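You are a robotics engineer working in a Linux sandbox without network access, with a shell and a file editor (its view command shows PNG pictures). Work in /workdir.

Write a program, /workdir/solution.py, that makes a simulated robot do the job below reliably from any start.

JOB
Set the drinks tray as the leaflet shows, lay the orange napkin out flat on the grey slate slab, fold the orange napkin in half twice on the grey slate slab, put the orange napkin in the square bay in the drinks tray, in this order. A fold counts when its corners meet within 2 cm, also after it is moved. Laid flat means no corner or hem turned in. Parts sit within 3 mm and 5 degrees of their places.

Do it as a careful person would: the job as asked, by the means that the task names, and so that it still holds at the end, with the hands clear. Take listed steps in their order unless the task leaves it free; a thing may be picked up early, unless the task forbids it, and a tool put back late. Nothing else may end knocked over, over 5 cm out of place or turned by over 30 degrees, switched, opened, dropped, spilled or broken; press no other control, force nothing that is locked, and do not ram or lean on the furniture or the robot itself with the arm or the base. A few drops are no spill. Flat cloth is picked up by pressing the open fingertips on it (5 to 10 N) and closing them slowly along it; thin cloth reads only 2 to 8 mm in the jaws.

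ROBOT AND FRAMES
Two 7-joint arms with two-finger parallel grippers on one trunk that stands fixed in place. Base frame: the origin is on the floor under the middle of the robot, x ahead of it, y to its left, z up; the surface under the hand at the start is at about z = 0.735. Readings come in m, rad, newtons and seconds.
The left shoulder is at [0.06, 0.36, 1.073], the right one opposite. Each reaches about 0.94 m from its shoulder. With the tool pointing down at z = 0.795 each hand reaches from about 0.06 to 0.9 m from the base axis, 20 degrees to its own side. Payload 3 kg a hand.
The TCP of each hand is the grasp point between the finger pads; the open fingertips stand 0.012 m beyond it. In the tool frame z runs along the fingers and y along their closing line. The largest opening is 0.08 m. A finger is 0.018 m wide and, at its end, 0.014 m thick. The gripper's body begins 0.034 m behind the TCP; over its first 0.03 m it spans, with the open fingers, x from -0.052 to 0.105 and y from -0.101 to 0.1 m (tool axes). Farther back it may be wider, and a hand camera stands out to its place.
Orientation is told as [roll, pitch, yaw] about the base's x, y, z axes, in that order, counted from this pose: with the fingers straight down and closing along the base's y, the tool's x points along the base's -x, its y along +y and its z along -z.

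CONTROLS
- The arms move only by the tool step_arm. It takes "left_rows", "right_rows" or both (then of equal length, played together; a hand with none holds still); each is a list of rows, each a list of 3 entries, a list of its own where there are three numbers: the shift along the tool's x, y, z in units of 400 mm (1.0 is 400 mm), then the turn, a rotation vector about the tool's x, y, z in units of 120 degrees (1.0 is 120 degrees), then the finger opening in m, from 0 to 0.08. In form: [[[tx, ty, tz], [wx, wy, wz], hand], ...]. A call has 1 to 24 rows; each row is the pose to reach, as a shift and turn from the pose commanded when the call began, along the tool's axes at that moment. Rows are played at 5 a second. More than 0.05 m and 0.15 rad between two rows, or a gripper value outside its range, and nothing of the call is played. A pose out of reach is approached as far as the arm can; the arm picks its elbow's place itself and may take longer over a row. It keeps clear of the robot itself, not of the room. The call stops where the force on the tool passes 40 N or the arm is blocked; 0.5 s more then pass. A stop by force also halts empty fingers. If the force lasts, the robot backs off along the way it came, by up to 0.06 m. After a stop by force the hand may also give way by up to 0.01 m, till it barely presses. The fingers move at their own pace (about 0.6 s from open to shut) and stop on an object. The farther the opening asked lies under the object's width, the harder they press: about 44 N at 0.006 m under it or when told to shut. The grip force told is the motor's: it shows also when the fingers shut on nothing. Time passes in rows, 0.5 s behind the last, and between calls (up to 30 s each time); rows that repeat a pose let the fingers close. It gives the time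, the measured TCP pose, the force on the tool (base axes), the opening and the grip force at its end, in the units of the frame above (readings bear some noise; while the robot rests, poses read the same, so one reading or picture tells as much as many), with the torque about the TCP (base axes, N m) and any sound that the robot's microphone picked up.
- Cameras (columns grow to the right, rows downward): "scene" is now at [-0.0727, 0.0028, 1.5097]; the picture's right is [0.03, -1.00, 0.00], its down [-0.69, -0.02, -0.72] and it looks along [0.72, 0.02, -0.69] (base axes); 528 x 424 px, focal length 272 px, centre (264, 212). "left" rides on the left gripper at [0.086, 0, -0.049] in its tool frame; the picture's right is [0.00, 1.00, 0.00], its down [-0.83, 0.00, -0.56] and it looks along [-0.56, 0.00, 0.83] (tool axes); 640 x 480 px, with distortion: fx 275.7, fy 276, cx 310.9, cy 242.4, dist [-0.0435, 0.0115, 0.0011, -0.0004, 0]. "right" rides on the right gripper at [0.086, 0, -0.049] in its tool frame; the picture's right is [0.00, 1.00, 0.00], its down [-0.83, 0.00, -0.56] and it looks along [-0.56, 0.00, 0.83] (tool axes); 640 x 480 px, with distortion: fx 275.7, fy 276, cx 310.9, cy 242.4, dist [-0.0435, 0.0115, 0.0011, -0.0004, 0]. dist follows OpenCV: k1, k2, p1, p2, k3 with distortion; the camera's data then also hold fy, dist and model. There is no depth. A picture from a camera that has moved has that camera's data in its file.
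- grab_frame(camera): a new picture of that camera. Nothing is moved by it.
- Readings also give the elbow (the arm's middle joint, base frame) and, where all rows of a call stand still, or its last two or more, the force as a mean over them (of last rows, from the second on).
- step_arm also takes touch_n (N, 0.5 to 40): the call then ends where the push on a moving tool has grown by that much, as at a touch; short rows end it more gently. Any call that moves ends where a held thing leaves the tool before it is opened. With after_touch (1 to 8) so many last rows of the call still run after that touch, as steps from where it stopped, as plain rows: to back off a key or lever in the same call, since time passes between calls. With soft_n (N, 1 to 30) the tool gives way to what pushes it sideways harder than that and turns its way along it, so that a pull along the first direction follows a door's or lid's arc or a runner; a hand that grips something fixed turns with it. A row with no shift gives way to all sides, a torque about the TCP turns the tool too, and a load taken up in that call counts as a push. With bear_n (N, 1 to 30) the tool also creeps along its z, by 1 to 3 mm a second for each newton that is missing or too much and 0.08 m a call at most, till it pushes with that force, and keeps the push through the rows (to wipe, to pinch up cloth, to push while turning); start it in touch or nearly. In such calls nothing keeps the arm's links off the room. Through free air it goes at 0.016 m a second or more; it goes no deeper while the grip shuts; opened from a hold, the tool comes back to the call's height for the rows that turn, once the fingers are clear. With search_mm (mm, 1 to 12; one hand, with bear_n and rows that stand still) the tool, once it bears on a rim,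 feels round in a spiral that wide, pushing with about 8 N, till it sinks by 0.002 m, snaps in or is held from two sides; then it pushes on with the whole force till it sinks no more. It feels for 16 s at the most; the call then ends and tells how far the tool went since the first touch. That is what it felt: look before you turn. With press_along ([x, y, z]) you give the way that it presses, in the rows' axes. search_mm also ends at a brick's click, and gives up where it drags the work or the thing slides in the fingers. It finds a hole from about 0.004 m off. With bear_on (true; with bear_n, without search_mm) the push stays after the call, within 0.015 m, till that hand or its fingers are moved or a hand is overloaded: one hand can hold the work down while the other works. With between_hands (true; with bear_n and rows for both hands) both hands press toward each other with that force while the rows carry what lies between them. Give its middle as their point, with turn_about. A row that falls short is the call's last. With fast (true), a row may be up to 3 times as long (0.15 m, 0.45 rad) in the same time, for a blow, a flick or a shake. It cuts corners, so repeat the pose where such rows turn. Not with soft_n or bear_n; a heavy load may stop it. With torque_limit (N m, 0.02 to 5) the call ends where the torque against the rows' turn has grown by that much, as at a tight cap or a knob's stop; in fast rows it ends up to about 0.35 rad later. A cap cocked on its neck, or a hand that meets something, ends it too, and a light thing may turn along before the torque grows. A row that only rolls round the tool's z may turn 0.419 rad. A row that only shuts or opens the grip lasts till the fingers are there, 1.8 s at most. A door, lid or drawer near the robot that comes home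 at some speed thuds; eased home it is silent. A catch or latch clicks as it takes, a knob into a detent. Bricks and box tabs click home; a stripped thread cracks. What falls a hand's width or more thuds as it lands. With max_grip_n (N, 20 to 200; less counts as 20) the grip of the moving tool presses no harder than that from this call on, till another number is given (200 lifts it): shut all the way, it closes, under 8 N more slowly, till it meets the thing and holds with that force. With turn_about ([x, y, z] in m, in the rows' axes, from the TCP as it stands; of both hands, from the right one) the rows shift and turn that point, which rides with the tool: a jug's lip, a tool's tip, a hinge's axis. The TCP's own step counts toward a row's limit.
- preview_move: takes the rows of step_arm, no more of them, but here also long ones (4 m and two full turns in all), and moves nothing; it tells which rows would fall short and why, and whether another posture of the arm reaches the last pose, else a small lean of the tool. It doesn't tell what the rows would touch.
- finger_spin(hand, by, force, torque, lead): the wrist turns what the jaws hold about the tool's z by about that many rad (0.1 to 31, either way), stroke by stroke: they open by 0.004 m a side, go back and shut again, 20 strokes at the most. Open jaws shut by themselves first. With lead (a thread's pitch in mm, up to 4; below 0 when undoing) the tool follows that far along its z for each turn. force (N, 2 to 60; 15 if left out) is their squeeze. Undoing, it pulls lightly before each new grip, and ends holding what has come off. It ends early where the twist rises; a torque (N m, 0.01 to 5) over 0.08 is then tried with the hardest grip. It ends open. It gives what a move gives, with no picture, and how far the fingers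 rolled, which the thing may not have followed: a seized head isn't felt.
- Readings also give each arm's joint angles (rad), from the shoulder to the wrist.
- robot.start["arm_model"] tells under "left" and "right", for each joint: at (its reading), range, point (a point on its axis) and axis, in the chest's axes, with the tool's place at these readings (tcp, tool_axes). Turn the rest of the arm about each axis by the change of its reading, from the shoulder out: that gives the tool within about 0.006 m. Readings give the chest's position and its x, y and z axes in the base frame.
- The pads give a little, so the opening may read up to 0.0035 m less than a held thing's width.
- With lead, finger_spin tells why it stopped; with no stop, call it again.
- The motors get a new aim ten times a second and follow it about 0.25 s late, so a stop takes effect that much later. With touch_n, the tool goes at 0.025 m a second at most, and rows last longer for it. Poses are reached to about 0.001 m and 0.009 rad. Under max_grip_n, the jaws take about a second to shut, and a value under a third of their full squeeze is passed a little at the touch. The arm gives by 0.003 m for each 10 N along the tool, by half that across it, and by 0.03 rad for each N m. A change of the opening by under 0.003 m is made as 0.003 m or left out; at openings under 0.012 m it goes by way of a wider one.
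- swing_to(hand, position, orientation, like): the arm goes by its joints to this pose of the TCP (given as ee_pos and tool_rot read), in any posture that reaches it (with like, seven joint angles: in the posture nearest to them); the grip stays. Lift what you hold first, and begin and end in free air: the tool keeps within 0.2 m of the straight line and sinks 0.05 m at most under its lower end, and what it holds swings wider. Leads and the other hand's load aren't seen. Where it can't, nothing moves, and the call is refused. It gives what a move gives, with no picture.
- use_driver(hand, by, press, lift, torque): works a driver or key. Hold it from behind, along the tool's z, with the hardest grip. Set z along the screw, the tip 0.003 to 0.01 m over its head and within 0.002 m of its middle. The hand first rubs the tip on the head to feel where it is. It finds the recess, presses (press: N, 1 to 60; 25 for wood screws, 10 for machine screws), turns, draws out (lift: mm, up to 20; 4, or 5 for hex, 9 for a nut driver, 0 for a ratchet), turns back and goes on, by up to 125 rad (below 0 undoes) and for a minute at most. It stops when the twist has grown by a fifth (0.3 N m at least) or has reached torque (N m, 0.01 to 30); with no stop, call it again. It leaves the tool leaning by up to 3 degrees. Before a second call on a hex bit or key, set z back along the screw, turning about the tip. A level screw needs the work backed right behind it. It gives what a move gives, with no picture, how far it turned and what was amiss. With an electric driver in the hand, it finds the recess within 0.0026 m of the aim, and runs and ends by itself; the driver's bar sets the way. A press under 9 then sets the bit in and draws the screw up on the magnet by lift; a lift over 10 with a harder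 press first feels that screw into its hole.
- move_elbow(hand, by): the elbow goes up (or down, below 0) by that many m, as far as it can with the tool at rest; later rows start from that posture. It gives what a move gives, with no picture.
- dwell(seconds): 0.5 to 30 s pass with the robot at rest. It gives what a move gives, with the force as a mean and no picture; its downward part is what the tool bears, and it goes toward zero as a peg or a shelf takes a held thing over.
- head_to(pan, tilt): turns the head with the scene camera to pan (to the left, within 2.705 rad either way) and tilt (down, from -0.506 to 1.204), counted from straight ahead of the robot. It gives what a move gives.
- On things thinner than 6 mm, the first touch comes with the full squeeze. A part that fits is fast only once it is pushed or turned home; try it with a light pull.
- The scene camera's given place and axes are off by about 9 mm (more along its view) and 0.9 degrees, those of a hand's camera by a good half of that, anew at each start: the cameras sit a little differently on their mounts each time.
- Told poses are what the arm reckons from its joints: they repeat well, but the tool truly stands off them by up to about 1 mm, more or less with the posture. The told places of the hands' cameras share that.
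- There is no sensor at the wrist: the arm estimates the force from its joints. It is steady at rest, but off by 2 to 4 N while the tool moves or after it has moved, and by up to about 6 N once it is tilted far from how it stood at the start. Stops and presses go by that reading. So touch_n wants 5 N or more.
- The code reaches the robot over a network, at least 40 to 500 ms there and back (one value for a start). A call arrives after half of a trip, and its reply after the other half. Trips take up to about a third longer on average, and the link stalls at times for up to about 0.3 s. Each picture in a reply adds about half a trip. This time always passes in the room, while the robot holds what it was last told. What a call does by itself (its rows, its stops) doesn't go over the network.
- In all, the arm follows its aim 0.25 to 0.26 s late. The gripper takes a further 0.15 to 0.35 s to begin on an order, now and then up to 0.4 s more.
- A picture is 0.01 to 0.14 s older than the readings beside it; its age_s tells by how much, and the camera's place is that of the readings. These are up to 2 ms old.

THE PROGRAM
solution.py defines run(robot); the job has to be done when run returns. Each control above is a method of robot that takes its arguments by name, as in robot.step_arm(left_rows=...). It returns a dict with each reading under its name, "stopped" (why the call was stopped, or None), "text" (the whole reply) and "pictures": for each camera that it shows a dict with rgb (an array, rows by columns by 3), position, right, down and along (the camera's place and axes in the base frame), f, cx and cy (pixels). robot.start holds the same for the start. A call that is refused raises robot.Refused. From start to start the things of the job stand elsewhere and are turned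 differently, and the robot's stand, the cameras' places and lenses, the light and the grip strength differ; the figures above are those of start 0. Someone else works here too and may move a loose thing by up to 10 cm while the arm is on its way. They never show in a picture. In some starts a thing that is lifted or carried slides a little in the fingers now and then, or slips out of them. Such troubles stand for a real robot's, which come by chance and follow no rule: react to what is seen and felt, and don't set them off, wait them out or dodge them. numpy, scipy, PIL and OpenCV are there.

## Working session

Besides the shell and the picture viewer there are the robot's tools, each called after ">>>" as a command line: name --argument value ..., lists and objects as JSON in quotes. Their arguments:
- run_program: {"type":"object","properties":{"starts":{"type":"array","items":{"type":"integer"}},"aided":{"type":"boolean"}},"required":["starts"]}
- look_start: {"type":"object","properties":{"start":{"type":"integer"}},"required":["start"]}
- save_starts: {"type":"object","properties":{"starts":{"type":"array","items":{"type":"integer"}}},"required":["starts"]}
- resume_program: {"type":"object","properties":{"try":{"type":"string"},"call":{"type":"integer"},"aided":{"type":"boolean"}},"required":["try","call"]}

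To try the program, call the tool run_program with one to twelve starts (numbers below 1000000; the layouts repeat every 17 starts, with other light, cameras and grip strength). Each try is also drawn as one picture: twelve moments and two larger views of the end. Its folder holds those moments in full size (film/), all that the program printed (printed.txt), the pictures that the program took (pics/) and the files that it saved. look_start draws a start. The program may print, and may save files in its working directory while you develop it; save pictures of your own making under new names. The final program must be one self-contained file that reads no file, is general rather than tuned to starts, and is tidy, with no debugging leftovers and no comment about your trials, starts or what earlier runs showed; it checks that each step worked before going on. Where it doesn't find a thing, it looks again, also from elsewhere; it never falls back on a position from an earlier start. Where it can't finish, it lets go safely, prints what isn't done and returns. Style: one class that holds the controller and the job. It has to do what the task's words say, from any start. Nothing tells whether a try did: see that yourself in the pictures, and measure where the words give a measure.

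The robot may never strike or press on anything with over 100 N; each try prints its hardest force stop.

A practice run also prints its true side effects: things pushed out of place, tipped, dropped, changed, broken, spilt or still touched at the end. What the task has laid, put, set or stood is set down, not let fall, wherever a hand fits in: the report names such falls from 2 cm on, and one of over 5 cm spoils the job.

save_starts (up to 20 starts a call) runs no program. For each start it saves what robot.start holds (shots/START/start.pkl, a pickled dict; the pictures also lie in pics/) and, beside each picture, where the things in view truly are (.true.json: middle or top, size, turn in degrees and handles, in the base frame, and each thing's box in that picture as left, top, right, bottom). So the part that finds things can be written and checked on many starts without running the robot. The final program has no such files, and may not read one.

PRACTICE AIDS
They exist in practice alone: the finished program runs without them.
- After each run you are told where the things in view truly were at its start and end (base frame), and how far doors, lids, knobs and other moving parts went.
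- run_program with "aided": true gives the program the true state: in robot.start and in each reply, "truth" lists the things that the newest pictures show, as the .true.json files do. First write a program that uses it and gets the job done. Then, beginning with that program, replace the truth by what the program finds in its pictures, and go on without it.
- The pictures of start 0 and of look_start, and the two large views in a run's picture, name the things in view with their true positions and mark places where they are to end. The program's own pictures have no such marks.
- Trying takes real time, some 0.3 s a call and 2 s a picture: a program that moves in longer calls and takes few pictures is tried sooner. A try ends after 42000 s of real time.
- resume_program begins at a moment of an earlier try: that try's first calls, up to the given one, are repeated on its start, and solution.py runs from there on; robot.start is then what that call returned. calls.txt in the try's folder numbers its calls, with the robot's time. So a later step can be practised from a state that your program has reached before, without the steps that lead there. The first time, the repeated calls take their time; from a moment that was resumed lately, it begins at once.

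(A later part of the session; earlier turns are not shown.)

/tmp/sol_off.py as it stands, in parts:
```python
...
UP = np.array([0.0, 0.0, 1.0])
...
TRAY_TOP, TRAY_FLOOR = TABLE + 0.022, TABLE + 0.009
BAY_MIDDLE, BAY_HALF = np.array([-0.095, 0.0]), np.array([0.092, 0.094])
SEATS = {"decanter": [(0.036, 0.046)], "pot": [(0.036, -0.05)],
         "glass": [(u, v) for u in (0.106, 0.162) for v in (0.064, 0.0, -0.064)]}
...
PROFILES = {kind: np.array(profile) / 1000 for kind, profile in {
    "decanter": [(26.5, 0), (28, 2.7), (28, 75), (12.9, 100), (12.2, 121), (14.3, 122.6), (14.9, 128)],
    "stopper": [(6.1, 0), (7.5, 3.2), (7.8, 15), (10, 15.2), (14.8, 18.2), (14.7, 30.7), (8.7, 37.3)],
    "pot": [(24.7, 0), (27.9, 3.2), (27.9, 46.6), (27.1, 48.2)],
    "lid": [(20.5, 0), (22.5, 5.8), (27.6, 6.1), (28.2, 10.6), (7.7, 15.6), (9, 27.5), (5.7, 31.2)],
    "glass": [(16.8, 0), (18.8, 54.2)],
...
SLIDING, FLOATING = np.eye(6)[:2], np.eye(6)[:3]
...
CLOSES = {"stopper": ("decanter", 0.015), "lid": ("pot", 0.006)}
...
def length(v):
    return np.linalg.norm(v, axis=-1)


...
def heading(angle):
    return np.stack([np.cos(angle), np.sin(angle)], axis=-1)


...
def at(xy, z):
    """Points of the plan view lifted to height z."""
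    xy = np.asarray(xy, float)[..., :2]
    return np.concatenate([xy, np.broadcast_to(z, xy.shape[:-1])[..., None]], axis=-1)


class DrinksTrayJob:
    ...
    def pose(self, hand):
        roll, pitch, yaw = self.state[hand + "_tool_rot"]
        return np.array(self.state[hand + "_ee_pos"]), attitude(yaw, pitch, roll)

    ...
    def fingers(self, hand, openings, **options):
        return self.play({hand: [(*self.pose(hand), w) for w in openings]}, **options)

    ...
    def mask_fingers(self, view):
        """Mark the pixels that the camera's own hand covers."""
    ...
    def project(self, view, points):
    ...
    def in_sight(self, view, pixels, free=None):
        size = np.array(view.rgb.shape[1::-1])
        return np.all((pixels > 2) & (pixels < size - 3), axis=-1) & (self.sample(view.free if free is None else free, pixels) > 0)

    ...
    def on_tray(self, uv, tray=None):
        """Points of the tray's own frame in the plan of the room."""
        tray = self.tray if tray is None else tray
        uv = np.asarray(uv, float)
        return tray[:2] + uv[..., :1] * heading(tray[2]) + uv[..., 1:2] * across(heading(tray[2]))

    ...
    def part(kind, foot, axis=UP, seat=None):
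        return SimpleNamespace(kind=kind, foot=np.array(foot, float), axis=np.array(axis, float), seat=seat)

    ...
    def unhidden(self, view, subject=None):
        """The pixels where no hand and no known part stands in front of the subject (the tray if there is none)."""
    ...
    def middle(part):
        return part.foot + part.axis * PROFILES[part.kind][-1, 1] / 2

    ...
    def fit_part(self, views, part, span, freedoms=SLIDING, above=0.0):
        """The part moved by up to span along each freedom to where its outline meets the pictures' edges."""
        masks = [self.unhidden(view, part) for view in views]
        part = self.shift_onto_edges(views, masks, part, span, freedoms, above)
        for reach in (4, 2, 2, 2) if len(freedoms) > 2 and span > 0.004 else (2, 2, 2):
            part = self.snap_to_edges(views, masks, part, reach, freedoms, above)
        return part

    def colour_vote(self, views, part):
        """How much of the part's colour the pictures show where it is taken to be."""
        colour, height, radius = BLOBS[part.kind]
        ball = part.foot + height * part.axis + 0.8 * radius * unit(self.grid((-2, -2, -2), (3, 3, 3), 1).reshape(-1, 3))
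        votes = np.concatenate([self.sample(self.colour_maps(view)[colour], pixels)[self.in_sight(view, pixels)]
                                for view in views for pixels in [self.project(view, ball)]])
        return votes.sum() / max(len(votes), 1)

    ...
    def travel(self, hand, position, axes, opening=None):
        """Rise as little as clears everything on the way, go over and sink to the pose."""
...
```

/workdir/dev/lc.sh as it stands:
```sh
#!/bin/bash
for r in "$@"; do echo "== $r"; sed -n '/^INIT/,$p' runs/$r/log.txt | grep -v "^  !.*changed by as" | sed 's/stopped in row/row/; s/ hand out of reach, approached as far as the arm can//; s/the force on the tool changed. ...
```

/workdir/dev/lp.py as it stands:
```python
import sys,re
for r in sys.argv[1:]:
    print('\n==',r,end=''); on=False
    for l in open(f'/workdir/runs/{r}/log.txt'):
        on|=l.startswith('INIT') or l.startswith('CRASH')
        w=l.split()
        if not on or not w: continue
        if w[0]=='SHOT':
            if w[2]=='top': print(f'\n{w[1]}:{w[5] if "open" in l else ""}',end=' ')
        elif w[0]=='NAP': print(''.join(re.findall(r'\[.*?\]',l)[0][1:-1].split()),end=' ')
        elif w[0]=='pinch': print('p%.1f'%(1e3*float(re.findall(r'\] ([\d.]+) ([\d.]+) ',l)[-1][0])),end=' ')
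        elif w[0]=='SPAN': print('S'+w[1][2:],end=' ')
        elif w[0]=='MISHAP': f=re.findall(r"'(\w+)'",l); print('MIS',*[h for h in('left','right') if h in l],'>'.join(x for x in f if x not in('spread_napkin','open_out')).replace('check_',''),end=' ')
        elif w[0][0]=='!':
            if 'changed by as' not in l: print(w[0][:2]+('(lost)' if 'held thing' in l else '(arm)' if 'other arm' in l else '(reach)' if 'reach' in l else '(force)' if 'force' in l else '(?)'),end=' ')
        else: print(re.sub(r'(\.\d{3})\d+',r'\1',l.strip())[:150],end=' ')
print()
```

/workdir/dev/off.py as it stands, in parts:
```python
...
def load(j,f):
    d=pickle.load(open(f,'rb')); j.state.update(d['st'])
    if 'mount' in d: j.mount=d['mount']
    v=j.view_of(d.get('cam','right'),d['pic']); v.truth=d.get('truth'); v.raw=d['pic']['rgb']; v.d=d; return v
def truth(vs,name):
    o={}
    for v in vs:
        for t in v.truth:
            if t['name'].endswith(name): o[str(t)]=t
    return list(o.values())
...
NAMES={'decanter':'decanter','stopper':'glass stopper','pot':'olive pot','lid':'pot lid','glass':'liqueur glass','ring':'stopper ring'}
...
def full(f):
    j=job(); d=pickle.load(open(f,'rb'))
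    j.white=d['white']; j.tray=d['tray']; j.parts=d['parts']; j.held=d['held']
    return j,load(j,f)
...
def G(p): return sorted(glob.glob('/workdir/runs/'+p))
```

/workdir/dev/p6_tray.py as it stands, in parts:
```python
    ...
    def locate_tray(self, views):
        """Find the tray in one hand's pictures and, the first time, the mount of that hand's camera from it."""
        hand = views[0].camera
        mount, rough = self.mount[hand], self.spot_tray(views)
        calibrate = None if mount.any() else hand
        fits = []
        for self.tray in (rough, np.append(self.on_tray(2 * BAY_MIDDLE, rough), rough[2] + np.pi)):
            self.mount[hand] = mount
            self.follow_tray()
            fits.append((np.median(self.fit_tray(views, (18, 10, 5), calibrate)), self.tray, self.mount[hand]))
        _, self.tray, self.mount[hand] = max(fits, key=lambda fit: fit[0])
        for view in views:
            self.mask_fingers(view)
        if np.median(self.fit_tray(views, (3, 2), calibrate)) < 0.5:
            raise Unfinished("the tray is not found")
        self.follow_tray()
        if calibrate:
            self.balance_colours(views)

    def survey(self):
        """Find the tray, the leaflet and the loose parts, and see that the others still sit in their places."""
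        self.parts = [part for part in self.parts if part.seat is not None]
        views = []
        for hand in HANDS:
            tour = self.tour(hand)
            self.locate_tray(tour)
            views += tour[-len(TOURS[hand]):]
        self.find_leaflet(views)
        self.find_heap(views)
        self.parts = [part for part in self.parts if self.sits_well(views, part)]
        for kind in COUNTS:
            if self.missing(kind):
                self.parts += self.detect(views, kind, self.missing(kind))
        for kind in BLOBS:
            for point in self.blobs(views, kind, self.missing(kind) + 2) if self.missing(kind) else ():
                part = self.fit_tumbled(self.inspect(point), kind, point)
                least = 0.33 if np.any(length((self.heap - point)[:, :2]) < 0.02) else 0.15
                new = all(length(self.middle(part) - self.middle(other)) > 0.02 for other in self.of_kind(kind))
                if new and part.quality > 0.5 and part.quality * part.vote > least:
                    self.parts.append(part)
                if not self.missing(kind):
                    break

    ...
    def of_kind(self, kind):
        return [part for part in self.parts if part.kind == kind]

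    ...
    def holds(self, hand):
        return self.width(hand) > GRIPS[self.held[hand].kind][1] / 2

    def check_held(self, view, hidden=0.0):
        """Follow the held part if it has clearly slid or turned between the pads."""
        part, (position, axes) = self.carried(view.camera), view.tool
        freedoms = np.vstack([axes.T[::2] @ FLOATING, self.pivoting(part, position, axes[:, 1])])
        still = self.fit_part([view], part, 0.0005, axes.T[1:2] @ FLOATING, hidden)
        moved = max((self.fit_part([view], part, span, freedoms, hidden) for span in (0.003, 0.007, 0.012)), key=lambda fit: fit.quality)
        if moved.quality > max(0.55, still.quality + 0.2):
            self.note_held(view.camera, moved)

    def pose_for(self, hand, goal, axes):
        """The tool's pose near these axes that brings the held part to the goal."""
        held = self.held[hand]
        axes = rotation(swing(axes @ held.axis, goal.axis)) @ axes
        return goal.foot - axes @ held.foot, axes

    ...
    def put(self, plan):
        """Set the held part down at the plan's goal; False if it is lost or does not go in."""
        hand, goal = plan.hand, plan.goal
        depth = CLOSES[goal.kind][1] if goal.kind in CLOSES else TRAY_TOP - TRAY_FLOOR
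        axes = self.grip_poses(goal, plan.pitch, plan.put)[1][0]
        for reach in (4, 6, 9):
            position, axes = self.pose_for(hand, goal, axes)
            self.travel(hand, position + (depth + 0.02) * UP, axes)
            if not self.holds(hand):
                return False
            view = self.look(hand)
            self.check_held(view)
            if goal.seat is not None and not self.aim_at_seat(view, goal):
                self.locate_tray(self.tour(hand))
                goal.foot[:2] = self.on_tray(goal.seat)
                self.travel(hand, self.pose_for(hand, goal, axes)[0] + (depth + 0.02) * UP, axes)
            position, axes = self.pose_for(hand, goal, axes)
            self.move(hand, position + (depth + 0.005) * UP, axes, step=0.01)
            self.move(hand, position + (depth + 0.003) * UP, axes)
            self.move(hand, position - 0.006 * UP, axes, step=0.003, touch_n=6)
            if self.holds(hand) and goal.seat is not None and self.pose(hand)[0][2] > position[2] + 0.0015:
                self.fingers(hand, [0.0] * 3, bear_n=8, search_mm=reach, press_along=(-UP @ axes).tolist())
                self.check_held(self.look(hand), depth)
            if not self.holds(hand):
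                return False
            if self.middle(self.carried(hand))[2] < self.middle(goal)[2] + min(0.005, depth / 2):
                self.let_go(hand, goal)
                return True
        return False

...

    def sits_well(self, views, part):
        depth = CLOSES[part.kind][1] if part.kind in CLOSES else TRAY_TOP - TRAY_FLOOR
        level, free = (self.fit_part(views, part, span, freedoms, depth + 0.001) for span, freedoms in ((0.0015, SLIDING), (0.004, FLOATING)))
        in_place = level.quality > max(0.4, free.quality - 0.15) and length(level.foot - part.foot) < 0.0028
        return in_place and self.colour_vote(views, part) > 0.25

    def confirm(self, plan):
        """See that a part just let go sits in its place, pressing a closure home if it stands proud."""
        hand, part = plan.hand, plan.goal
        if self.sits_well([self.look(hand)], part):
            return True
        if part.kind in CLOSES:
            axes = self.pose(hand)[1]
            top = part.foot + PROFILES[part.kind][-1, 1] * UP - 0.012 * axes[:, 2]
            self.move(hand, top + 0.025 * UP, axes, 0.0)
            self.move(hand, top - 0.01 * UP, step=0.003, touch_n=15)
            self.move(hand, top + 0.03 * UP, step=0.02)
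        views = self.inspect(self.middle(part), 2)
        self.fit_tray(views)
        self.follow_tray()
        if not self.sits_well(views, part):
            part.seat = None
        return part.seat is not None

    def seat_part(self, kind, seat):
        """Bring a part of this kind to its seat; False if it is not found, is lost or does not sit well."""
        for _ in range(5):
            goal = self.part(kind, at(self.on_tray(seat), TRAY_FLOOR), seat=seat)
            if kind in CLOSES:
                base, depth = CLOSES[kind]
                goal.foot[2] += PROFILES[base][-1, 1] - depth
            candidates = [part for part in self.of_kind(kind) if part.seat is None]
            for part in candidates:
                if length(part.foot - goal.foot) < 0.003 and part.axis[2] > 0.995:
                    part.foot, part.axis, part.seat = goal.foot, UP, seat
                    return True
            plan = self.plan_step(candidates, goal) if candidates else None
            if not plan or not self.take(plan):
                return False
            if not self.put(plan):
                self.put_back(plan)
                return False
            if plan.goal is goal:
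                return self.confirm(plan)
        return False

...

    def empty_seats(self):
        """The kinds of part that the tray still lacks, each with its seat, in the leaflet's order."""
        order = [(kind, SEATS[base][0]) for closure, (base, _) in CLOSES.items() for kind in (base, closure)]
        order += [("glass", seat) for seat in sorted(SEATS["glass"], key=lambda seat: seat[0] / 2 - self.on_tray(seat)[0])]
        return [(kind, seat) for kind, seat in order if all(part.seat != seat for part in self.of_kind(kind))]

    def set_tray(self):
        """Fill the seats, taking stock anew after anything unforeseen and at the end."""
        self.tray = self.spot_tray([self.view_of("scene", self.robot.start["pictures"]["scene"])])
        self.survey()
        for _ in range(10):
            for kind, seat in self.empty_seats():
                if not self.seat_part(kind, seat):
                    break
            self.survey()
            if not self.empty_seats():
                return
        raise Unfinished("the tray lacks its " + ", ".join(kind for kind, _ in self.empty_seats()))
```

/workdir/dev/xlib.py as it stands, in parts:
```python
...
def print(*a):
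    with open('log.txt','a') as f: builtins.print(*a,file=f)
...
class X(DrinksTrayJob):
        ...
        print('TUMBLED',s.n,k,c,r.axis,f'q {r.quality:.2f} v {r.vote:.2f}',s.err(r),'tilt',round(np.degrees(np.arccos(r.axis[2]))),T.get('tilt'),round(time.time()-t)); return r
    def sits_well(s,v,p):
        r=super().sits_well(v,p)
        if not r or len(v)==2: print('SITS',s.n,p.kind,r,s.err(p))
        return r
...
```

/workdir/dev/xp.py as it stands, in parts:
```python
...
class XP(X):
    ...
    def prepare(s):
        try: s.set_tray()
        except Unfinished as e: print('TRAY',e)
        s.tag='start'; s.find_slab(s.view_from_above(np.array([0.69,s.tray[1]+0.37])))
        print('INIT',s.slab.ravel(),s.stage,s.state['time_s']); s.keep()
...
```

View /workdir/v/a.png

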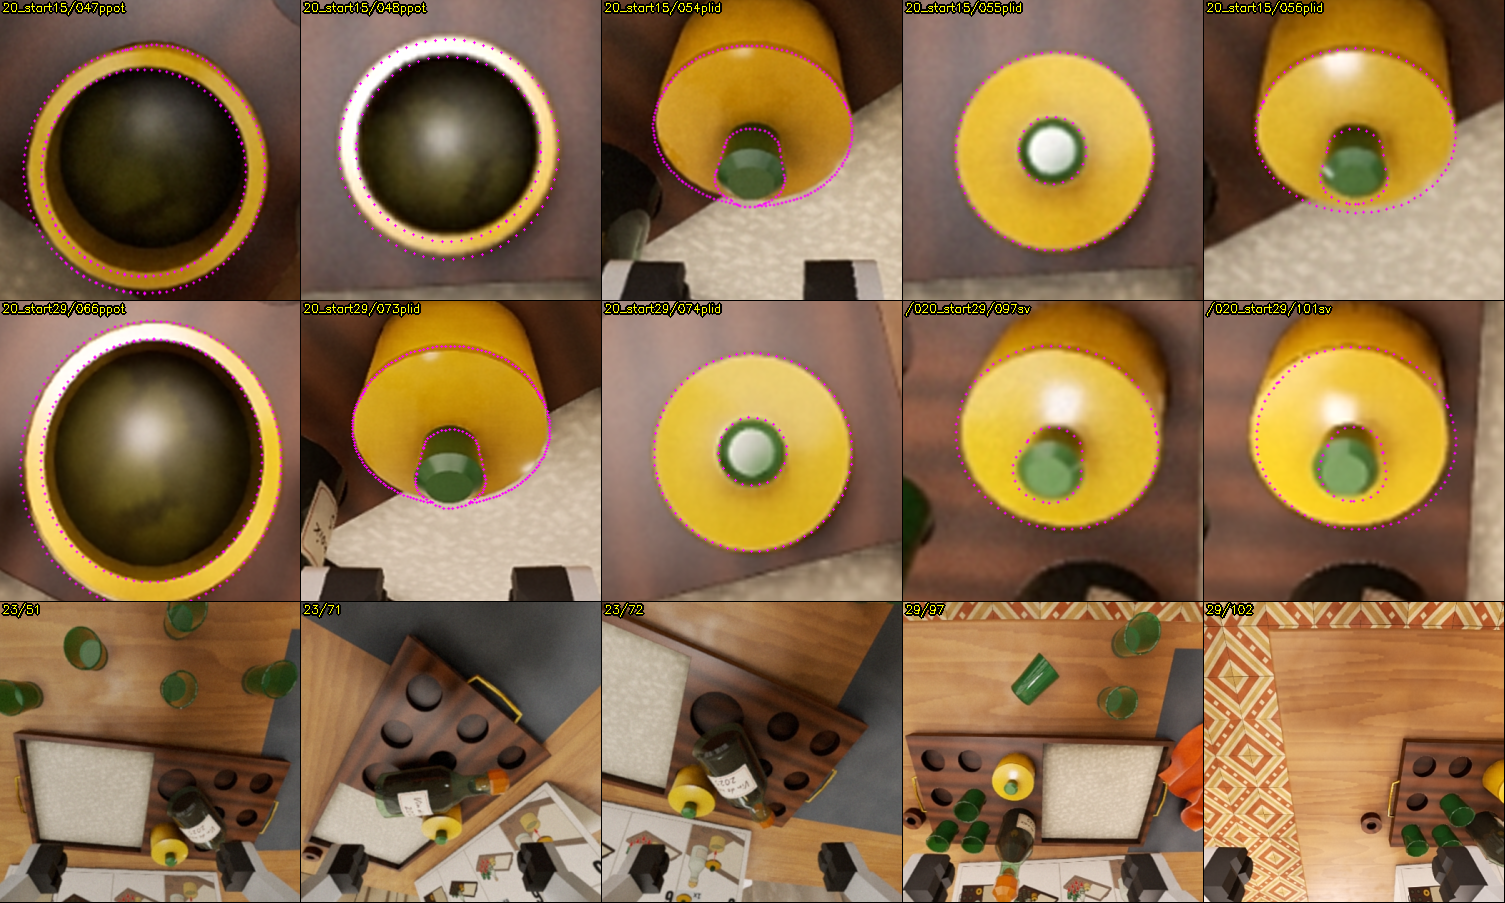

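```bash
cd /workdir && cat > /tmp/e.py <<'E'
exec(open('/workdir/dev/off.py').read())
import collections
out=[]
def per(j,vs,p):
    dep=CLOSES[p.kind][1] if p.kind in CLOSES else 0.013; r=[]
    for v in vs:
        if j.in_sight(v,j.project(v,j.middle(p)[None]),j.unhidden(v,p))[0]:
            a=j.fit_part([v],p,0.003,SLIDING,dep+.001); r.append((a.quality,*(a.foot-p.foot)[:2]*1e3,float(j.colour_vote([v],p))))
    return np.array(r).reshape(-1,4)
for r in G('020_*')+G('019_*')+G('009_*')+G('008_*'):
    fs=sorted(glob.glob(r+'/*.pkl')); last=0; sv=[]; ns=0
    for f in fs:
        n=os.path.basename(f)[3:]
        if n.startswith('sv'): sv.append(f); continue
        if len(sv)>=11 and ns<3:
            j,_=full(sv[10]); vs=[load(j,g) for g in sv[:11]]; ns+=bool(j.parts)
            for p in j.parts:
                if p.seat is None: continue
                T=truth(vs,NAMES[p.kind]); e=min([length(j.middle(p)-t['centre']) for t in T],default=-1)
                out.append(('sv',sv[0][14:-4],p.kind,e,per(j,vs,p)))
        sv=[]
        if not n.startswith('p'): continue
        d=pickle.load(open(f,'rb'))
        if any(d['held'].values()): last=0; continue
        if last: continue
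        last=1; j,v=full(f); p=j.parts[-1]
        T=truth([v],NAMES[p.kind]); e=min([length(j.middle(p)-t['centre']) for t in T],default=9)
        out.append(('cf',f[14:-4],p.kind,e,per(j,[v],p)))
pickle.dump(out,open('/tmp/sits.pk','wb'))
A=collections.defaultdict(list)
for t,f,k,e,r in out:
    if not len(r): print('unseen',t,f,k); continue
    m=np.median(r,0); row=np.array([m[0],length(m[1:3]),m[3]])
    if e>0.0045: print('BAD',t,f,k,round(e*1e3),row.round(2))
    else: A[t,k].append(row)
for k in sorted(A): b=np.array(A[k]); print(k,len(b),'q',np.sort(b[:,0])[:4].round(2),'off',np.sort(b[:,1])[-3:].round(1),'v',np.sort(b[:,2])[:3].round(2))
E
time python3 /tmp/e.py
```

```text
BAD sv 020_start17/083sv decanter 277 [0.28 2.14 0.12]
BAD sv 020_start17/083sv stopper 277 [0.39 2.21 0.  ]
BAD sv 020_start17/083sv pot 280 [0.34 3.43 0.  ]
BAD sv 020_start17/083sv lid 281 [0.36 2.89 0.  ]
BAD sv 020_start17/083sv glass 402 [0.27 2.7  0.  ]
BAD sv 020_start17/083sv glass 458 [0.32 3.4  0.  ]
BAD sv 020_start17/083sv glass 403 [0.25 0.54 0.  ]
BAD sv 020_start17/083sv glass 459 [0.31 2.15 0.  ]
BAD sv 020_start17/083sv glass 402 [0.23 2.39 0.  ]
BAD sv 020_start17/083sv glass 458 [0.24 2.33 0.  ]
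BAD sv 020_start22/077sv decanter 277 [0.24 1.03 0.2 ]
BAD sv 020_start22/077sv stopper 277 [0.17 2.9  0.  ]
BAD sv 020_start22/077sv pot 280 [0.24 0.83 0.  ]
BAD sv 020_start22/077sv lid 280 [0.32 1.62 0.  ]
BAD sv 020_start22/077sv glass 402 [0.18 1.72 0.  ]
BAD sv 020_start22/077sv glass 458 [0.28 0.64 0.  ]
BAD sv 020_start22/077sv glass 402 [0.06 1.44 0.  ]
BAD sv 020_start22/077sv glass 458 [0.15 1.63 0.  ]
BAD sv 020_start22/077sv glass 401 [0.08 3.96 0.  ]
BAD sv 020_start22/077sv glass 457 [0.12 2.01 0.  ]
BAD sv 020_start23/050sv decanter 74 [0.3  2.78 0.57]
BAD sv 020_start23/050sv stopper 166 [0.33 2.09 0.  ]
BAD sv 020_start36/081sv decanter 277 [0.24 3.55 0.14]
BAD sv 020_start36/081sv stopper 277 [0.19 2.11 0.  ]
BAD sv 020_start36/081sv pot 281 [0.31 3.41 0.  ]
BAD sv 020_start36/081sv lid 281 [0.28 0.27 0.  ]
BAD sv 020_start36/081sv glass 401 [0.27 1.55 0.  ]
BAD sv 020_start36/081sv glass 457 [0.23 1.   0.  ]
BAD sv 020_start36/081sv glass 402 [0.28 0.89 0.  ]
BAD sv 020_start36/081sv glass 458 [0.25 2.77 0.  ]
BAD sv 020_start36/081sv glass 402 [0.23 2.97 0.  ]
BAD sv 020_start36/081sv glass 458 [0.25 1.57 0.  ]
BAD cf 009_start0/066pdecanter decanter 139 [0.28 1.16 0.02]
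BAD cf 009_start0/073pstopper stopper 115 [0.36 1.04 0.33]
BAD sv 009_start0/076sv decanter 138 [0.32 0.77 0.02]
BAD sv 009_start0/103sv decanter 138 [0.31 0.84 0.03]
BAD sv 009_start0/136sv decanter 138 [0.31 0.49 0.03]
BAD cf 008_start5/021pdecanter decanter 59 [0.41 3.51 0.71]
BAD cf 008_start5/027pstopper stopper 151 [0.56 3.54 0.  ]
BAD cf 008_start5/039ppot pot 22 [0.24 3.55 0.99]
BAD cf 008_start5/051plid lid 63 [0.27 1.9  0.99]
BAD cf 008_start5/057pglass glass 50 [0.28 3.79 0.22]
BAD sv 008_start5/059sv decanter 55 [0.33 1.26 0.75]
BAD sv 008_start5/059sv stopper 151 [0.4  2.94 0.  ]
BAD sv 008_start5/059sv pot 21 [0.47 3.5  0.94]
BAD sv 008_start5/059sv lid 63 [0.4  2.65 0.89]
BAD sv 008_start5/059sv glass 50 [0.42 2.81 0.46]
BAD sv 008_start5/071sv decanter 52 [0.31 1.88 0.76]
BAD sv 008_start5/071sv stopper 151 [0.39 1.55 0.  ]
BAD sv 008_start5/071sv pot 21 [0.48 3.52 0.96]
BAD sv 008_start5/071sv lid 64 [0.48 1.12 0.88]
BAD sv 008_start5/071sv glass 50 [0.44 3.1  0.46]
BAD sv 008_start5/083sv decanter 41 [0.37 2.89 0.66]
BAD sv 008_start5/083sv stopper 151 [0.44 1.5  0.  ]
BAD sv 008_start5/083sv pot 21 [0.47 3.46 0.97]
BAD sv 008_start5/083sv lid 64 [0.51 1.24 0.89]
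BAD sv 008_start5/083sv glass 50 [0.44 3.64 0.44]
BAD cf 008_start9/033ppot pot 5 [0.66 2.81 0.27]
BAD sv 008_start9/041sv pot 5 [0.51 3.25 0.95]
('cf', 'decanter') 19 q [0.62 0.67 0.68 0.68] off [1.8 1.9 2.1] v [0.47 0.62 0.77]
('cf', 'glass') 98 q [0.49 0.51 0.51 0.51] off [2.6 2.8 3.3] v [0.94 0.95 0.95]
('cf', 'lid') 20 q [0.73 0.76 0.76 0.79] off [2.6 2.7 2.8] v [0.48 0.51 0.62]
('cf', 'pot') 18 q [0.72 0.88 0.91 0.95] off [1.8 2.2 2.6] v [0.08 0.28 0.34]
('cf', 'stopper') 19 q [0.79 0.86 0.88 0.89] off [1.5 1.7 2.3] v [0.02 0.06 0.47]
('sv', 'decanter') 17 q [0.64 0.64 0.64 0.66] off [1.3 1.4 2.2] v [0.78 0.78 0.78]
('sv', 'glass') 17 q [0.74 0.75 0.76 0.76] off [2.4 2.8 3. ] v [0.99 0.99 0.99]
('sv', 'lid') 5 q [0.98 0.98 0.99 1.  ] off [1.2 1.2 1.2] v [0.65 0.67 0.7 ]
('sv', 'pot') 9 q [0.36 0.41 0.42 0.43] off [1.3 1.4 2.6] v [0.81 0.81 0.82]
('sv', 'stopper') 16 q [0.87 0.9  0.91 0.91] off [1.7 1.9 1.9] v [0.62 0.73 0.76]
real	0m40.669s
user	0m38.104s
sys	0m1.296s
```

```bash
cd /workdir && sed -n '13,102p' dev/p3_trayvision.py; grep "^   tray" runs/020_start17/log.txt | tail -6 | cut -c1-120
```

```text
    def spot_tray(self, views):
        """The rough pose of the tray from its pale bay in dark wood."""
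        pitch = 0.004
        places = self.grid((0.36, -0.75), (1.16, 0.6), pitch)
        total, count = np.zeros(places.shape[:2]), np.zeros(places.shape[:2])
        for view in views:
            colours, seen = self.plan_view(view, at(places, TRAY_TOP - 0.005))
            if seen.any():
                level = np.log(colours + 25.0) @ [-1.0, 2.0, 0.0]
                total += seen * (level - np.median(level[seen]))
                count += seen
        picture = (total / np.maximum(count, 1)).astype(np.float32)
        window = self.grid((-0.24, -0.24), (0.242, 0.242), pitch)
        best = (-1.0, None)
        for angle in np.radians(np.arange(-180, 180, 2.0)):
            uv = np.stack([window @ heading(angle), window @ across(heading(angle))], axis=-1)
            bay = np.all(np.abs(uv - BAY_MIDDLE) < BAY_HALF, axis=-1)
            body = np.all(np.abs(uv) < TRAY_HALF, axis=-1)
            around = np.all(np.abs(uv) < TRAY_HALF + 0.016, axis=-1).astype(np.float32)
            pattern = np.where(bay, 1.0, np.where(body, 0.0, 0.6))
            pattern = (around * (pattern - np.average(pattern, weights=around))).astype(np.float32)
            mean, square = (cv2.matchTemplate(picture ** k, around, cv2.TM_CCORR) for k in (1, 2))
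            spread = np.sqrt(np.maximum(square - mean ** 2 / around.sum(), 0) + 0.01 * around.sum())
            match = cv2.matchTemplate(picture, pattern, cv2.TM_CCORR) / spread / np.linalg.norm(pattern)
            i, j = np.unravel_index(match.argmax(), match.shape)
            if match[i, j] > best[0]:
                best = (float(match[i, j]), np.array([*(places[i, j] - window[0, 0]), angle]))
        return best[1]

    def tray_edges(self, view, bay_only):
        """Points (u, v, z) on the tray's edges that this view shows, their bright sides and their kinds."""
        eye = self.in_tray(self.frame(view)[0])
        points, bright, rising = [], [], []
        for axis, sign in itertools.product((0, 1), (-1, 1)):
            out, along = sign * np.eye(2)[axis], np.eye(2)[1 - axis]
            for middle, half, is_bay in ((BAY_MIDDLE, BAY_HALF, True), (np.zeros(2), TRAY_HALF, False)):
                inside = (eye - middle) @ out < half[axis]
                if is_bay or (inside and not bay_only):
                    steps = np.arange(0.016 - half[1 - axis], half[1 - axis] - 0.015, 0.005)
                    points.append(at(middle + out * half[axis] + steps[:, None] * along, TRAY_FLOOR if is_bay and inside else TRAY_TOP))
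                    bright.append(np.tile(-out if is_bay else out, (len(steps), 1)))
                    rising.append(np.full(len(steps), is_bay))
        for kind, seats in ({} if bay_only else SEATS).items():
            ring = heading(np.arange(0, 2 * np.pi, 0.004 / SEAT_RADIUS[kind]))
            for seat in seats:
                points.append(at(seat + SEAT_RADIUS[kind] * ring, TRAY_TOP))
                bright.append(ring)
                rising.append(np.full(len(ring), True))
        return np.concatenate(points), np.concatenate(bright), np.concatenate(rising)

    def match_tray(self, view, reach, free=None):
        points, bright, rising = self.tray_edges(view, reach > 8)
        pixels, beside, ahead = (self.project(view, at(self.on_tray(points[:, :2] + 0.001 * shift), points[:, 2]))
                                 for shift in (0 * bright, across(bright), bright))
        normals = across(unit(beside - pixels))
        normals *= np.sign(np.sum(normals * (ahead - pixels), axis=1))[:, None]
        found, weights = self.find_edges(view, pixels, normals, reach, rising, free)
        shown = self.in_sight(view, pixels, free)
        return SimpleNamespace(view=view, points=points[shown], found=found[shown], normals=normals[shown], weights=weights[shown])

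    def tray_misfit(self, match, tray):
        pixels = self.project(match.view, at(self.on_tray(match.points, tray), match.points[:, 2]))
        return np.sum((pixels - match.found) * match.normals, axis=1)

    def fit_tray(self, views, reaches=(5, 3, 2), calibrate=None):
        """Fit the tray's pose to its edges, and with it the mount of the camera to calibrate.

        Gives for each view the share of its edge points that agree."""
        masks = [self.unhidden(view) for view in views]
        for reach in reaches:
            matches = [self.match_tray(view, reach, free) for view, free in zip(views, masks)]

            def misfit(values):
                terms = [(values[:3] - self.tray) / [0.01, 0.01, 0.05]]
                if calibrate:
                    self.mount[calibrate] = values[3:].copy()
                    terms.append(values[3:] / np.repeat([0.003, 0.006], 3))
                return np.concatenate(terms + [m.weights * self.tray_misfit(m, values[:3]) for m in matches])

            start = np.concatenate([self.tray, self.mount[calibrate] if calibrate else []])
            values = least_squares(misfit, start, loss="soft_l1" if reach > 8 else "cauchy", f_scale=reach / 5, x_scale=0.001, max_nfev=25).x
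            misfit(values)
            self.tray = values[:3]
        return [np.sum((np.abs(self.tray_misfit(m, self.tray)) < 1.2) & (m.weights > 0.05)) / max(len(m.points), 40) for m in matches]

    def balance_colours(self, views):
        lining = at(self.on_tray(self.grid(BAY_MIDDLE - 0.05, BAY_MIDDLE + 0.05, 0.004)), TRAY_FLOOR)
        shades = [np.median(colours[seen], axis=0) for colours, seen in (self.plan_view(v, lining) for v in views) if seen.sum() > 50]
        self.white[views[0].camera] = np.median([shade for shade in shades if shade.max() < 245] or shades, axis=0)

   tray 104 [  5.1  -7.5 -29.4] [0.68 0.76 0.61 0.75 0.7 ]
   tray 104 [ -0.4  -6.6 -30.3] [0.67 0.55 0.56 0.74 0.59]
   tray 104 [ 0.3 -0.  -2.9] [0.73 0.62 0.78 0.66 0.7 ]
   tray 110 [2.1 4.5 5.2] [0.82 0.72 0.76 0.87 0.9  0.8 ]
   tray 110 [3.  4.4 3.4] [0.67 0.44 0.57 0.63 0.5  0.46]
   tray 110 [ 0.2 -0.1 -1.8] [0.68 0.53 0.6  0.67 0.9  0.8 ]
```

```bash
cd /workdir && python3 - <<'E'
p='/workdir/dev/p6_tray.py'; s=open(p).read()
def rep(a,b):
    global s
    assert a in s,a
    s=s.replace(a,b)
rep('''        for self.tray in (rough, np.append(self.on_tray(2 * BAY_MIDDLE, rough), rough[2] + np.pi)):
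            self.mount[hand] = mount
''','''        for angle in (rough[2], rough[2] + np.pi) if calibrate else (self.tray[2],):
            self.tray, self.mount[hand] = np.append(self.on_tray(BAY_MIDDLE, rough) - BAY_MIDDLE[0] * heading(angle), angle), mount
''')
rep('''        self.parts = [part for part in self.parts if self.sits_well(views, part)]
''','''        seated = [goal for goal in self.goals() if self.sits_well(views, goal)]
        self.parts = [goal for goal in self.goals() if any(top.seat == goal.seat and top.foot[2] >= goal.foot[2] for top in seated)]
''')
rep('"""Find the tray, the leaflet and the loose parts, and see that the others still sit in their places."""','"""Find the tray, the leaflet, the parts that sit in their places and the loose ones."""')
a=s.index('    def sits_well');b=s.index('    def confirm')
s=s[:a]+'''    def sits_well(self, views, part):
        depth = CLOSES[part.kind][1] if part.kind in CLOSES else TRAY_TOP - TRAY_FLOOR
        views = [view for view in views if self.in_sight(view, self.project(view, self.middle(part)[None]), self.unhidden(view, part))[0]]
        if not views or self.colour_vote(views, part) < 0.25:
            return False
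        fits = [self.fit_part([view], part, 0.003, SLIDING, depth + 0.001) for view in views]
        return np.median([fit.quality for fit in fits]) > 0.55 and length(np.median([fit.foot for fit in fits], axis=0) - part.foot) < 0.0036

'''+s[b:]
rep('''            self.travel(hand, position + (depth + 0.02) * UP, axes)
            if not self.holds(hand):
                return False
''','''            if not self.bring(hand, position + (depth + 0.02) * UP, axes):
                return False
''')
rep('''                self.travel(hand, self.pose_for(hand, goal, axes)[0] + (depth + 0.02) * UP, axes)
''','''                if not self.bring(hand, self.pose_for(hand, goal, axes)[0] + (depth + 0.02) * UP, axes):
                    return False
''')
rep('''    def check_held(self''','''    def bring(self, hand, position, axes):
        """Travel with the held part; False if it is lost on the way or the hand does not get there."""
        for _ in range(3):
            if self.travel(hand, position, axes):
                self.fingers(hand, [0.0] * 2)
            if not self.holds(hand) or length(self.pose(hand)[0] - position) < 0.015:
                return self.holds(hand)
        return False

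    def check_held(self''')
a=s.index('    def seat_part');b=s.index('            candidates = [part for part in self.of_kind(kind) if part.seat is None]')
s=s[:a]+'''    def goals(self):
        """The parts as the leaflet shows them, in its order."""
        goals = []
        for closure, (base, depth) in CLOSES.items():
            for kind, rise in ((base, 0.0), (closure, PROFILES[base][-1, 1] - depth)):
                goals.append(self.part(kind, at(self.on_tray(SEATS[base][0]), TRAY_FLOOR + rise), seat=SEATS[base][0]))
        far_first = sorted(SEATS["glass"], key=lambda seat: seat[0] / 2 - self.on_tray(seat)[0])
        return goals + [self.part("glass", at(self.on_tray(seat), TRAY_FLOOR), seat=seat) for seat in far_first]

    def open_goals(self):
        return [goal for goal in self.goals() if all(part.seat != goal.seat for part in self.of_kind(goal.kind))]

    def seat_part(self, goal):
        """Bring a part to its seat; False if it is not found, is lost or does not sit well."""
        for _ in range(5):
            goal.foot[:2] = self.on_tray(goal.seat)
'''+s[b:]
rep("self.of_kind(kind) if part.seat is None]\n            for part in candidates","self.of_kind(goal.kind) if part.seat is None]\n            for part in candidates")
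rep("goal.foot, UP, seat\n","goal.foot, UP, goal.seat\n")
a=s.index('    def empty_seats');b=s.index('    def set_tray')
s=s[:a]+s[b:]
rep('''            for kind, seat in self.empty_seats():
                if not self.seat_part(kind, seat):''','''            for goal in self.open_goals():
                if not self.seat_part(goal):''')
rep("if not self.empty_seats():","if not self.open_goals():")
rep("join(kind for kind, _ in self.empty_seats())","join(goal.kind for goal in self.open_goals())")
open(p,'w').write(s)
p='/workdir/dev/xlib.py'; s=open(p).read()
rep("if not r or len(v)==2: print('SITS'","if (len(v)<3 and (not r or len(v)==2)) or (len(v)>2 and r!=any(q.kind==p.kind and q.seat==p.seat for q in s.parts) and p.kind!='pot'): print('SITS'"); open(p,'w').write(s)
p='/workdir/dev/xp.py'; s=open(p).read()
rep("except Unfinished as e: print('TRAY',e)","except Unfinished as e: print('TRAY',e); raise"); open(p,'w').write(s)
E
cat > /tmp/e.py <<'E'
exec(open('/workdir/dev/off.py').read())
for r in G('020_*'):
    fs=sorted(glob.glob(r+'/*sv.pkl')); ns=[int(os.path.basename(f)[:3]) for f in fs]
    starts=[i for i in range(len(fs)) if i==0 or ns[i]!=ns[i-1]+1][:4]
    for i in starts:
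        g=fs[i:i+11] if i else fs[2:7]+fs[9:15]
        j,_=full(G(r[14:]+f'/{int(os.path.basename(g[-1])[:3])+1:03d}*')[0]); m=j.mount; j.parts=[p for p in pickle.load(open(g[0],'rb'))['parts'] if p.seat is not None]
        vs=[load(j,f) for f in g]; j.mount=m; [j.mask_fingers(v) for v in vs]
        if i: t=j.tray.copy(); j.locate_tray(vs[:5]); j.locate_tray(vs[5:]); assert length(t-j.tray)<0.01,(t,j.tray)
        seated=[x for x in j.goals() if j.sits_well(vs,x)]
        got=''.join('1' if any(t.seat==x.seat and t.foot[2]>=x.foot[2] for t in seated) else '.' for x in j.goals())
        tru=''.join('1' if min([length(j.middle(x)-t['centre']) for t in truth(vs,NAMES[x.kind])],default=9)<0.006 else '.' for x in j.goals())
        print(r[-7:],ns[i],got,'OK' if got==tru else tru)
E
python3 /tmp/e.py | paste - - -; python3 dev/lp.py 020_start{17,36,20,22,42} | cut -c1-230
```

```text
start15 1 .......... OK	start15 29 11........ OK	start15 57 1111...... OK
start15 199 1111...... OK	start17 1 .......... OK	start17 37 111....... OK
start17 83 1111111111 OK	start20 1 .......... OK	start20 23 1......... OK
start20 81 1111111111 OK	start22 1 .......... OK	start22 77 1111111111 OK
start23 1 .......... OK	start23 50 ..11...... OK	start29 1 .......... OK
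start29 31 11........ OK	start29 47 11........ OK	start29 96 1111111... OK
start36 1 .......... OK	start36 29 11........ OK	start36 81 1111111111 OK
start42 1 .......... OK	start42 68 1111111111 OK	start42 196 1111111111 OK

== 020_start17INIT [0.542  0.146 0.898  0.478] [0.72   0.345] 764.4 
115:0.31 0001 p2.3 MIS right trail 
118:0.49 1101 p2.1 MIS right trail 
121:0.49 0001 p1.9 MIS right trail 
124:0.33 0000 p2.1 MIS right trail 
127:0.5 0001 p2.1 MIS right trail 
129:0.29 0000 p2.9 MIS right trail 
132:0.44 1000 p2.3 MIS right trail 
135:0.51 0011 p1.9 p2.9 S292 p2.3 S217 
142:0.64 1011 
143:0.92 1011 p10.1 p2.3 S231 END the napkin does not lie flat ['spread_napkin'] 
== 020_start36INIT [0.54   0.096 0.898  0.428] [0.719  0.262] 1780.6 
235:0.3 0010 p2.5 p2.2 S317 p10.9 S231 
242:0.74 1111 
243:0.96 1111 FLAT 1941.0 
244:0.97 1111 p2.2 p1.9 
250:0.48 1111 GAPS 1 [  5  32 257 258 259 259] p2.5 
253:0.25 1101 GAPS 2 [ 7 22 27 27 33 33] !r(lost) p3.1 GAPS 3 [ 4 16 17 28 42 43] 
== 020_start20INIT [0.54   0.144 0.898  0.476] [0.719 0.327] 1433.7 
208:0.33 0001 p2.3 MIS right trail !l(reach) 
211:0.48 0001 p11.3 !l(reach) MIS left trail>carry>arrival 
212:0.52 0001 p2.1 !r(arm) MIS right trail 
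215:0.62 1001 
216:0.68 1001 p2.3 p2.3 S224 
220:0.73 1111 
221:0.99 1111 FLAT 1737.7 
222:0.98 0110 
223:0.98 1111 p2.1 p10.8 
229:0.5 1111 GAPS 1 [ 10  13 252 252 255 256] p10.8 
232:0.26 1011 GAPS 2 [ 9 15 21 27 34 41] p3.5 GAPS 3 [18 18 20 20 29 37] 
== 020_start22INIT [0.54   0.145 0.898  0.477] [0.719  0.348] 1465.5 
215:0.25 0001 p2.0 MIS right trail 
218:0.43 1100 p2.0 MIS right trail 
221:0.38 0001 p2.7 p2.3 S286 p5.9 S231 
228:0.7 1111 
229:0.95 0111 p2.3 MIS right trail 
232:0.31 0000 p2.3 MIS right trail 
234:0.25 0000 p2.3 MIS right trail 
237:0.4 0001 p2.3 MIS right trail 
239:0.28 0000 p2.3 p2.3 S324 MIS pinch_corner>corners_below>corners_below 
245:0.35 0001 p2.3 MIS right trail END the napkin does not lie flat ['spread_napkin'] 
== 020_start42INIT [0.542  0.145 0.898  0.475] [0.72   0.349] 2904.0 
447:0.33 0101 
448:0.39 0001 p2.0 !r(arm) !r(arm) !l(reach) MIS right trail !l(reach) 
451:0.49 1000 !l(lost) p2.3 !l(reach) MIS left trail>carry>arrival 
452:0.34 0011 p3.2 !r(arm) !r(arm) MIS right pinch_corner>hover>arrival 
454:0.55 1000 p2.0 !r(arm) !r(arm) MIS right pinch_corner>hover>arrival !r(arm) 
456:0.51 1110 p2.0 !r(arm) !l(reach) MIS left trail>carry>arrival !l(reach) !l(reach) 
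459:0.64 0000 p2.0 !l(reach) MIS left trail>carry>arrival 
460:0.37 1000 p2.0 !l(reach) MIS left trail>carry>arrival 
461:0.4 0000 p2.3 !l(reach) MIS left trail>carry>arrival 
462:0.38 1001 p8.1 !r(arm) MIS right trail END the napkin does not lie flat ['spread_napkin'] 
```

```bash
cd /workdir
python3 dev/cv.py 7 0.52 runs/020_start17/{116,117,119,120,122,125,128,130,133,136}*.pkl runs/020_start22/{216,217,219,230,233,235}*.pkl runs/020_start20/{209,210,213}*.pkl runs/020_start42/{449,453}*.pkl; sed -n '/^INIT/,$p' runs/020_start42/log.txt | grep '^  !' | grep -v "changed by" | head -9 | sed 's/hand out of reach, approached as far as the arm can//' | cut -c1-300
```

```text
  !right [ -6.2 -20.8  97.3] 2965.1 3059.3 [0.5858, 0.1436, 1.0223] [0.002, 0.0, 1.531] [-0.2, 1.6, 0.5] 0.08 0.0  ['right : row 1 (row 1: the arm would meet the other arm; short by 0.026 m and 0.017 rad)']
  !right [-0.1  0.1 24.1] 2970.8 3070.9 [0.5919, 0.1645, 0.9491] [-0.002, 0.002, 1.573] [-0.1, 1.3, -0.1] 0.08 0.0  ['right : row 8 (row 8: the arm would meet the other arm; short by 0.024 m and 0.0 rad)']
  !left [-6.1 -5.1  0.1] 2973.2 3077.6 [0.8549, 0.497, 0.7751] [0.067, -0.066, -0.607] [0.3, 0.0, -0.1] 0.002 19.4  ['left : row 6 (row 6: joint 1, 2 at its end (1 is at the shoulder); short by 0.007 m and 0.017 rad)']
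  !left [103.4 147.9  -4.2] 2987.7 3107.1 [0.8543, 0.4973, 0.9828] [0.063, -0.065, -0.607] [-1.2, 1.8, 0.5] 0.04 0.1  ['left : row 6 (row 6: joint 1 at its end (1 is at the shoulder); short by 0.004 m and 0.0 rad)']
  !left [-0.1 -0.1  0.1] 3001.1 3122.6 [0.6961, 0.3302, 0.7484] [0.0, -0.002, -1.438] [0.0, 0.4, -0.1] 0.0049 0.0 stopped in row 10 (left hand): the held thing left the tool; the comma []
  !left [-20.  -31.   22.7] 3023.2 3179.7 [0.742, 0.4034, 0.7977] [0.0, -0.006, 2.951] [-1.1, -0.7, -0.4] 0.0023 22.6  ['left : row 9 (row 9: joint 1, 7 at its end (1 is at the shoulder); short by 0.016 m and 0.035 rad)']
  !right [-1.6 -7.5 97.8] 3079.1 3277.9 [0.5904, 0.1569, 1.0228] [-0.004, -0.002, 1.554] [1.3, 2.8, -1.7] 0.08 0.0  ['right : row 1 (row 1: the arm would meet the other arm; short by 0.024 m and 0.0 rad)']
  !right [-30.9 -30.2 207. ] 3081.4 3283.2 [0.5903, 0.1568, 1.022] [-0.004, -0.002, 1.562] [1.5, 2.1, -0.9] 0.0438 0.0  ['right : row 3 (row 3: the arm would meet the other arm; short by 0.021 m and 0.122 rad)']
  !right [ -6.8 -24.9 104.1] 3136.8 3385.7 [0.5852, 0.1395, 1.0291] [0.0, 0.0, 1.522] [0.1, 2.5, -1.2] 0.08 0.1  ['right : row 1 (row 1: the arm would meet the other arm; short by 0.033 m and 0.017 rad)']
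```

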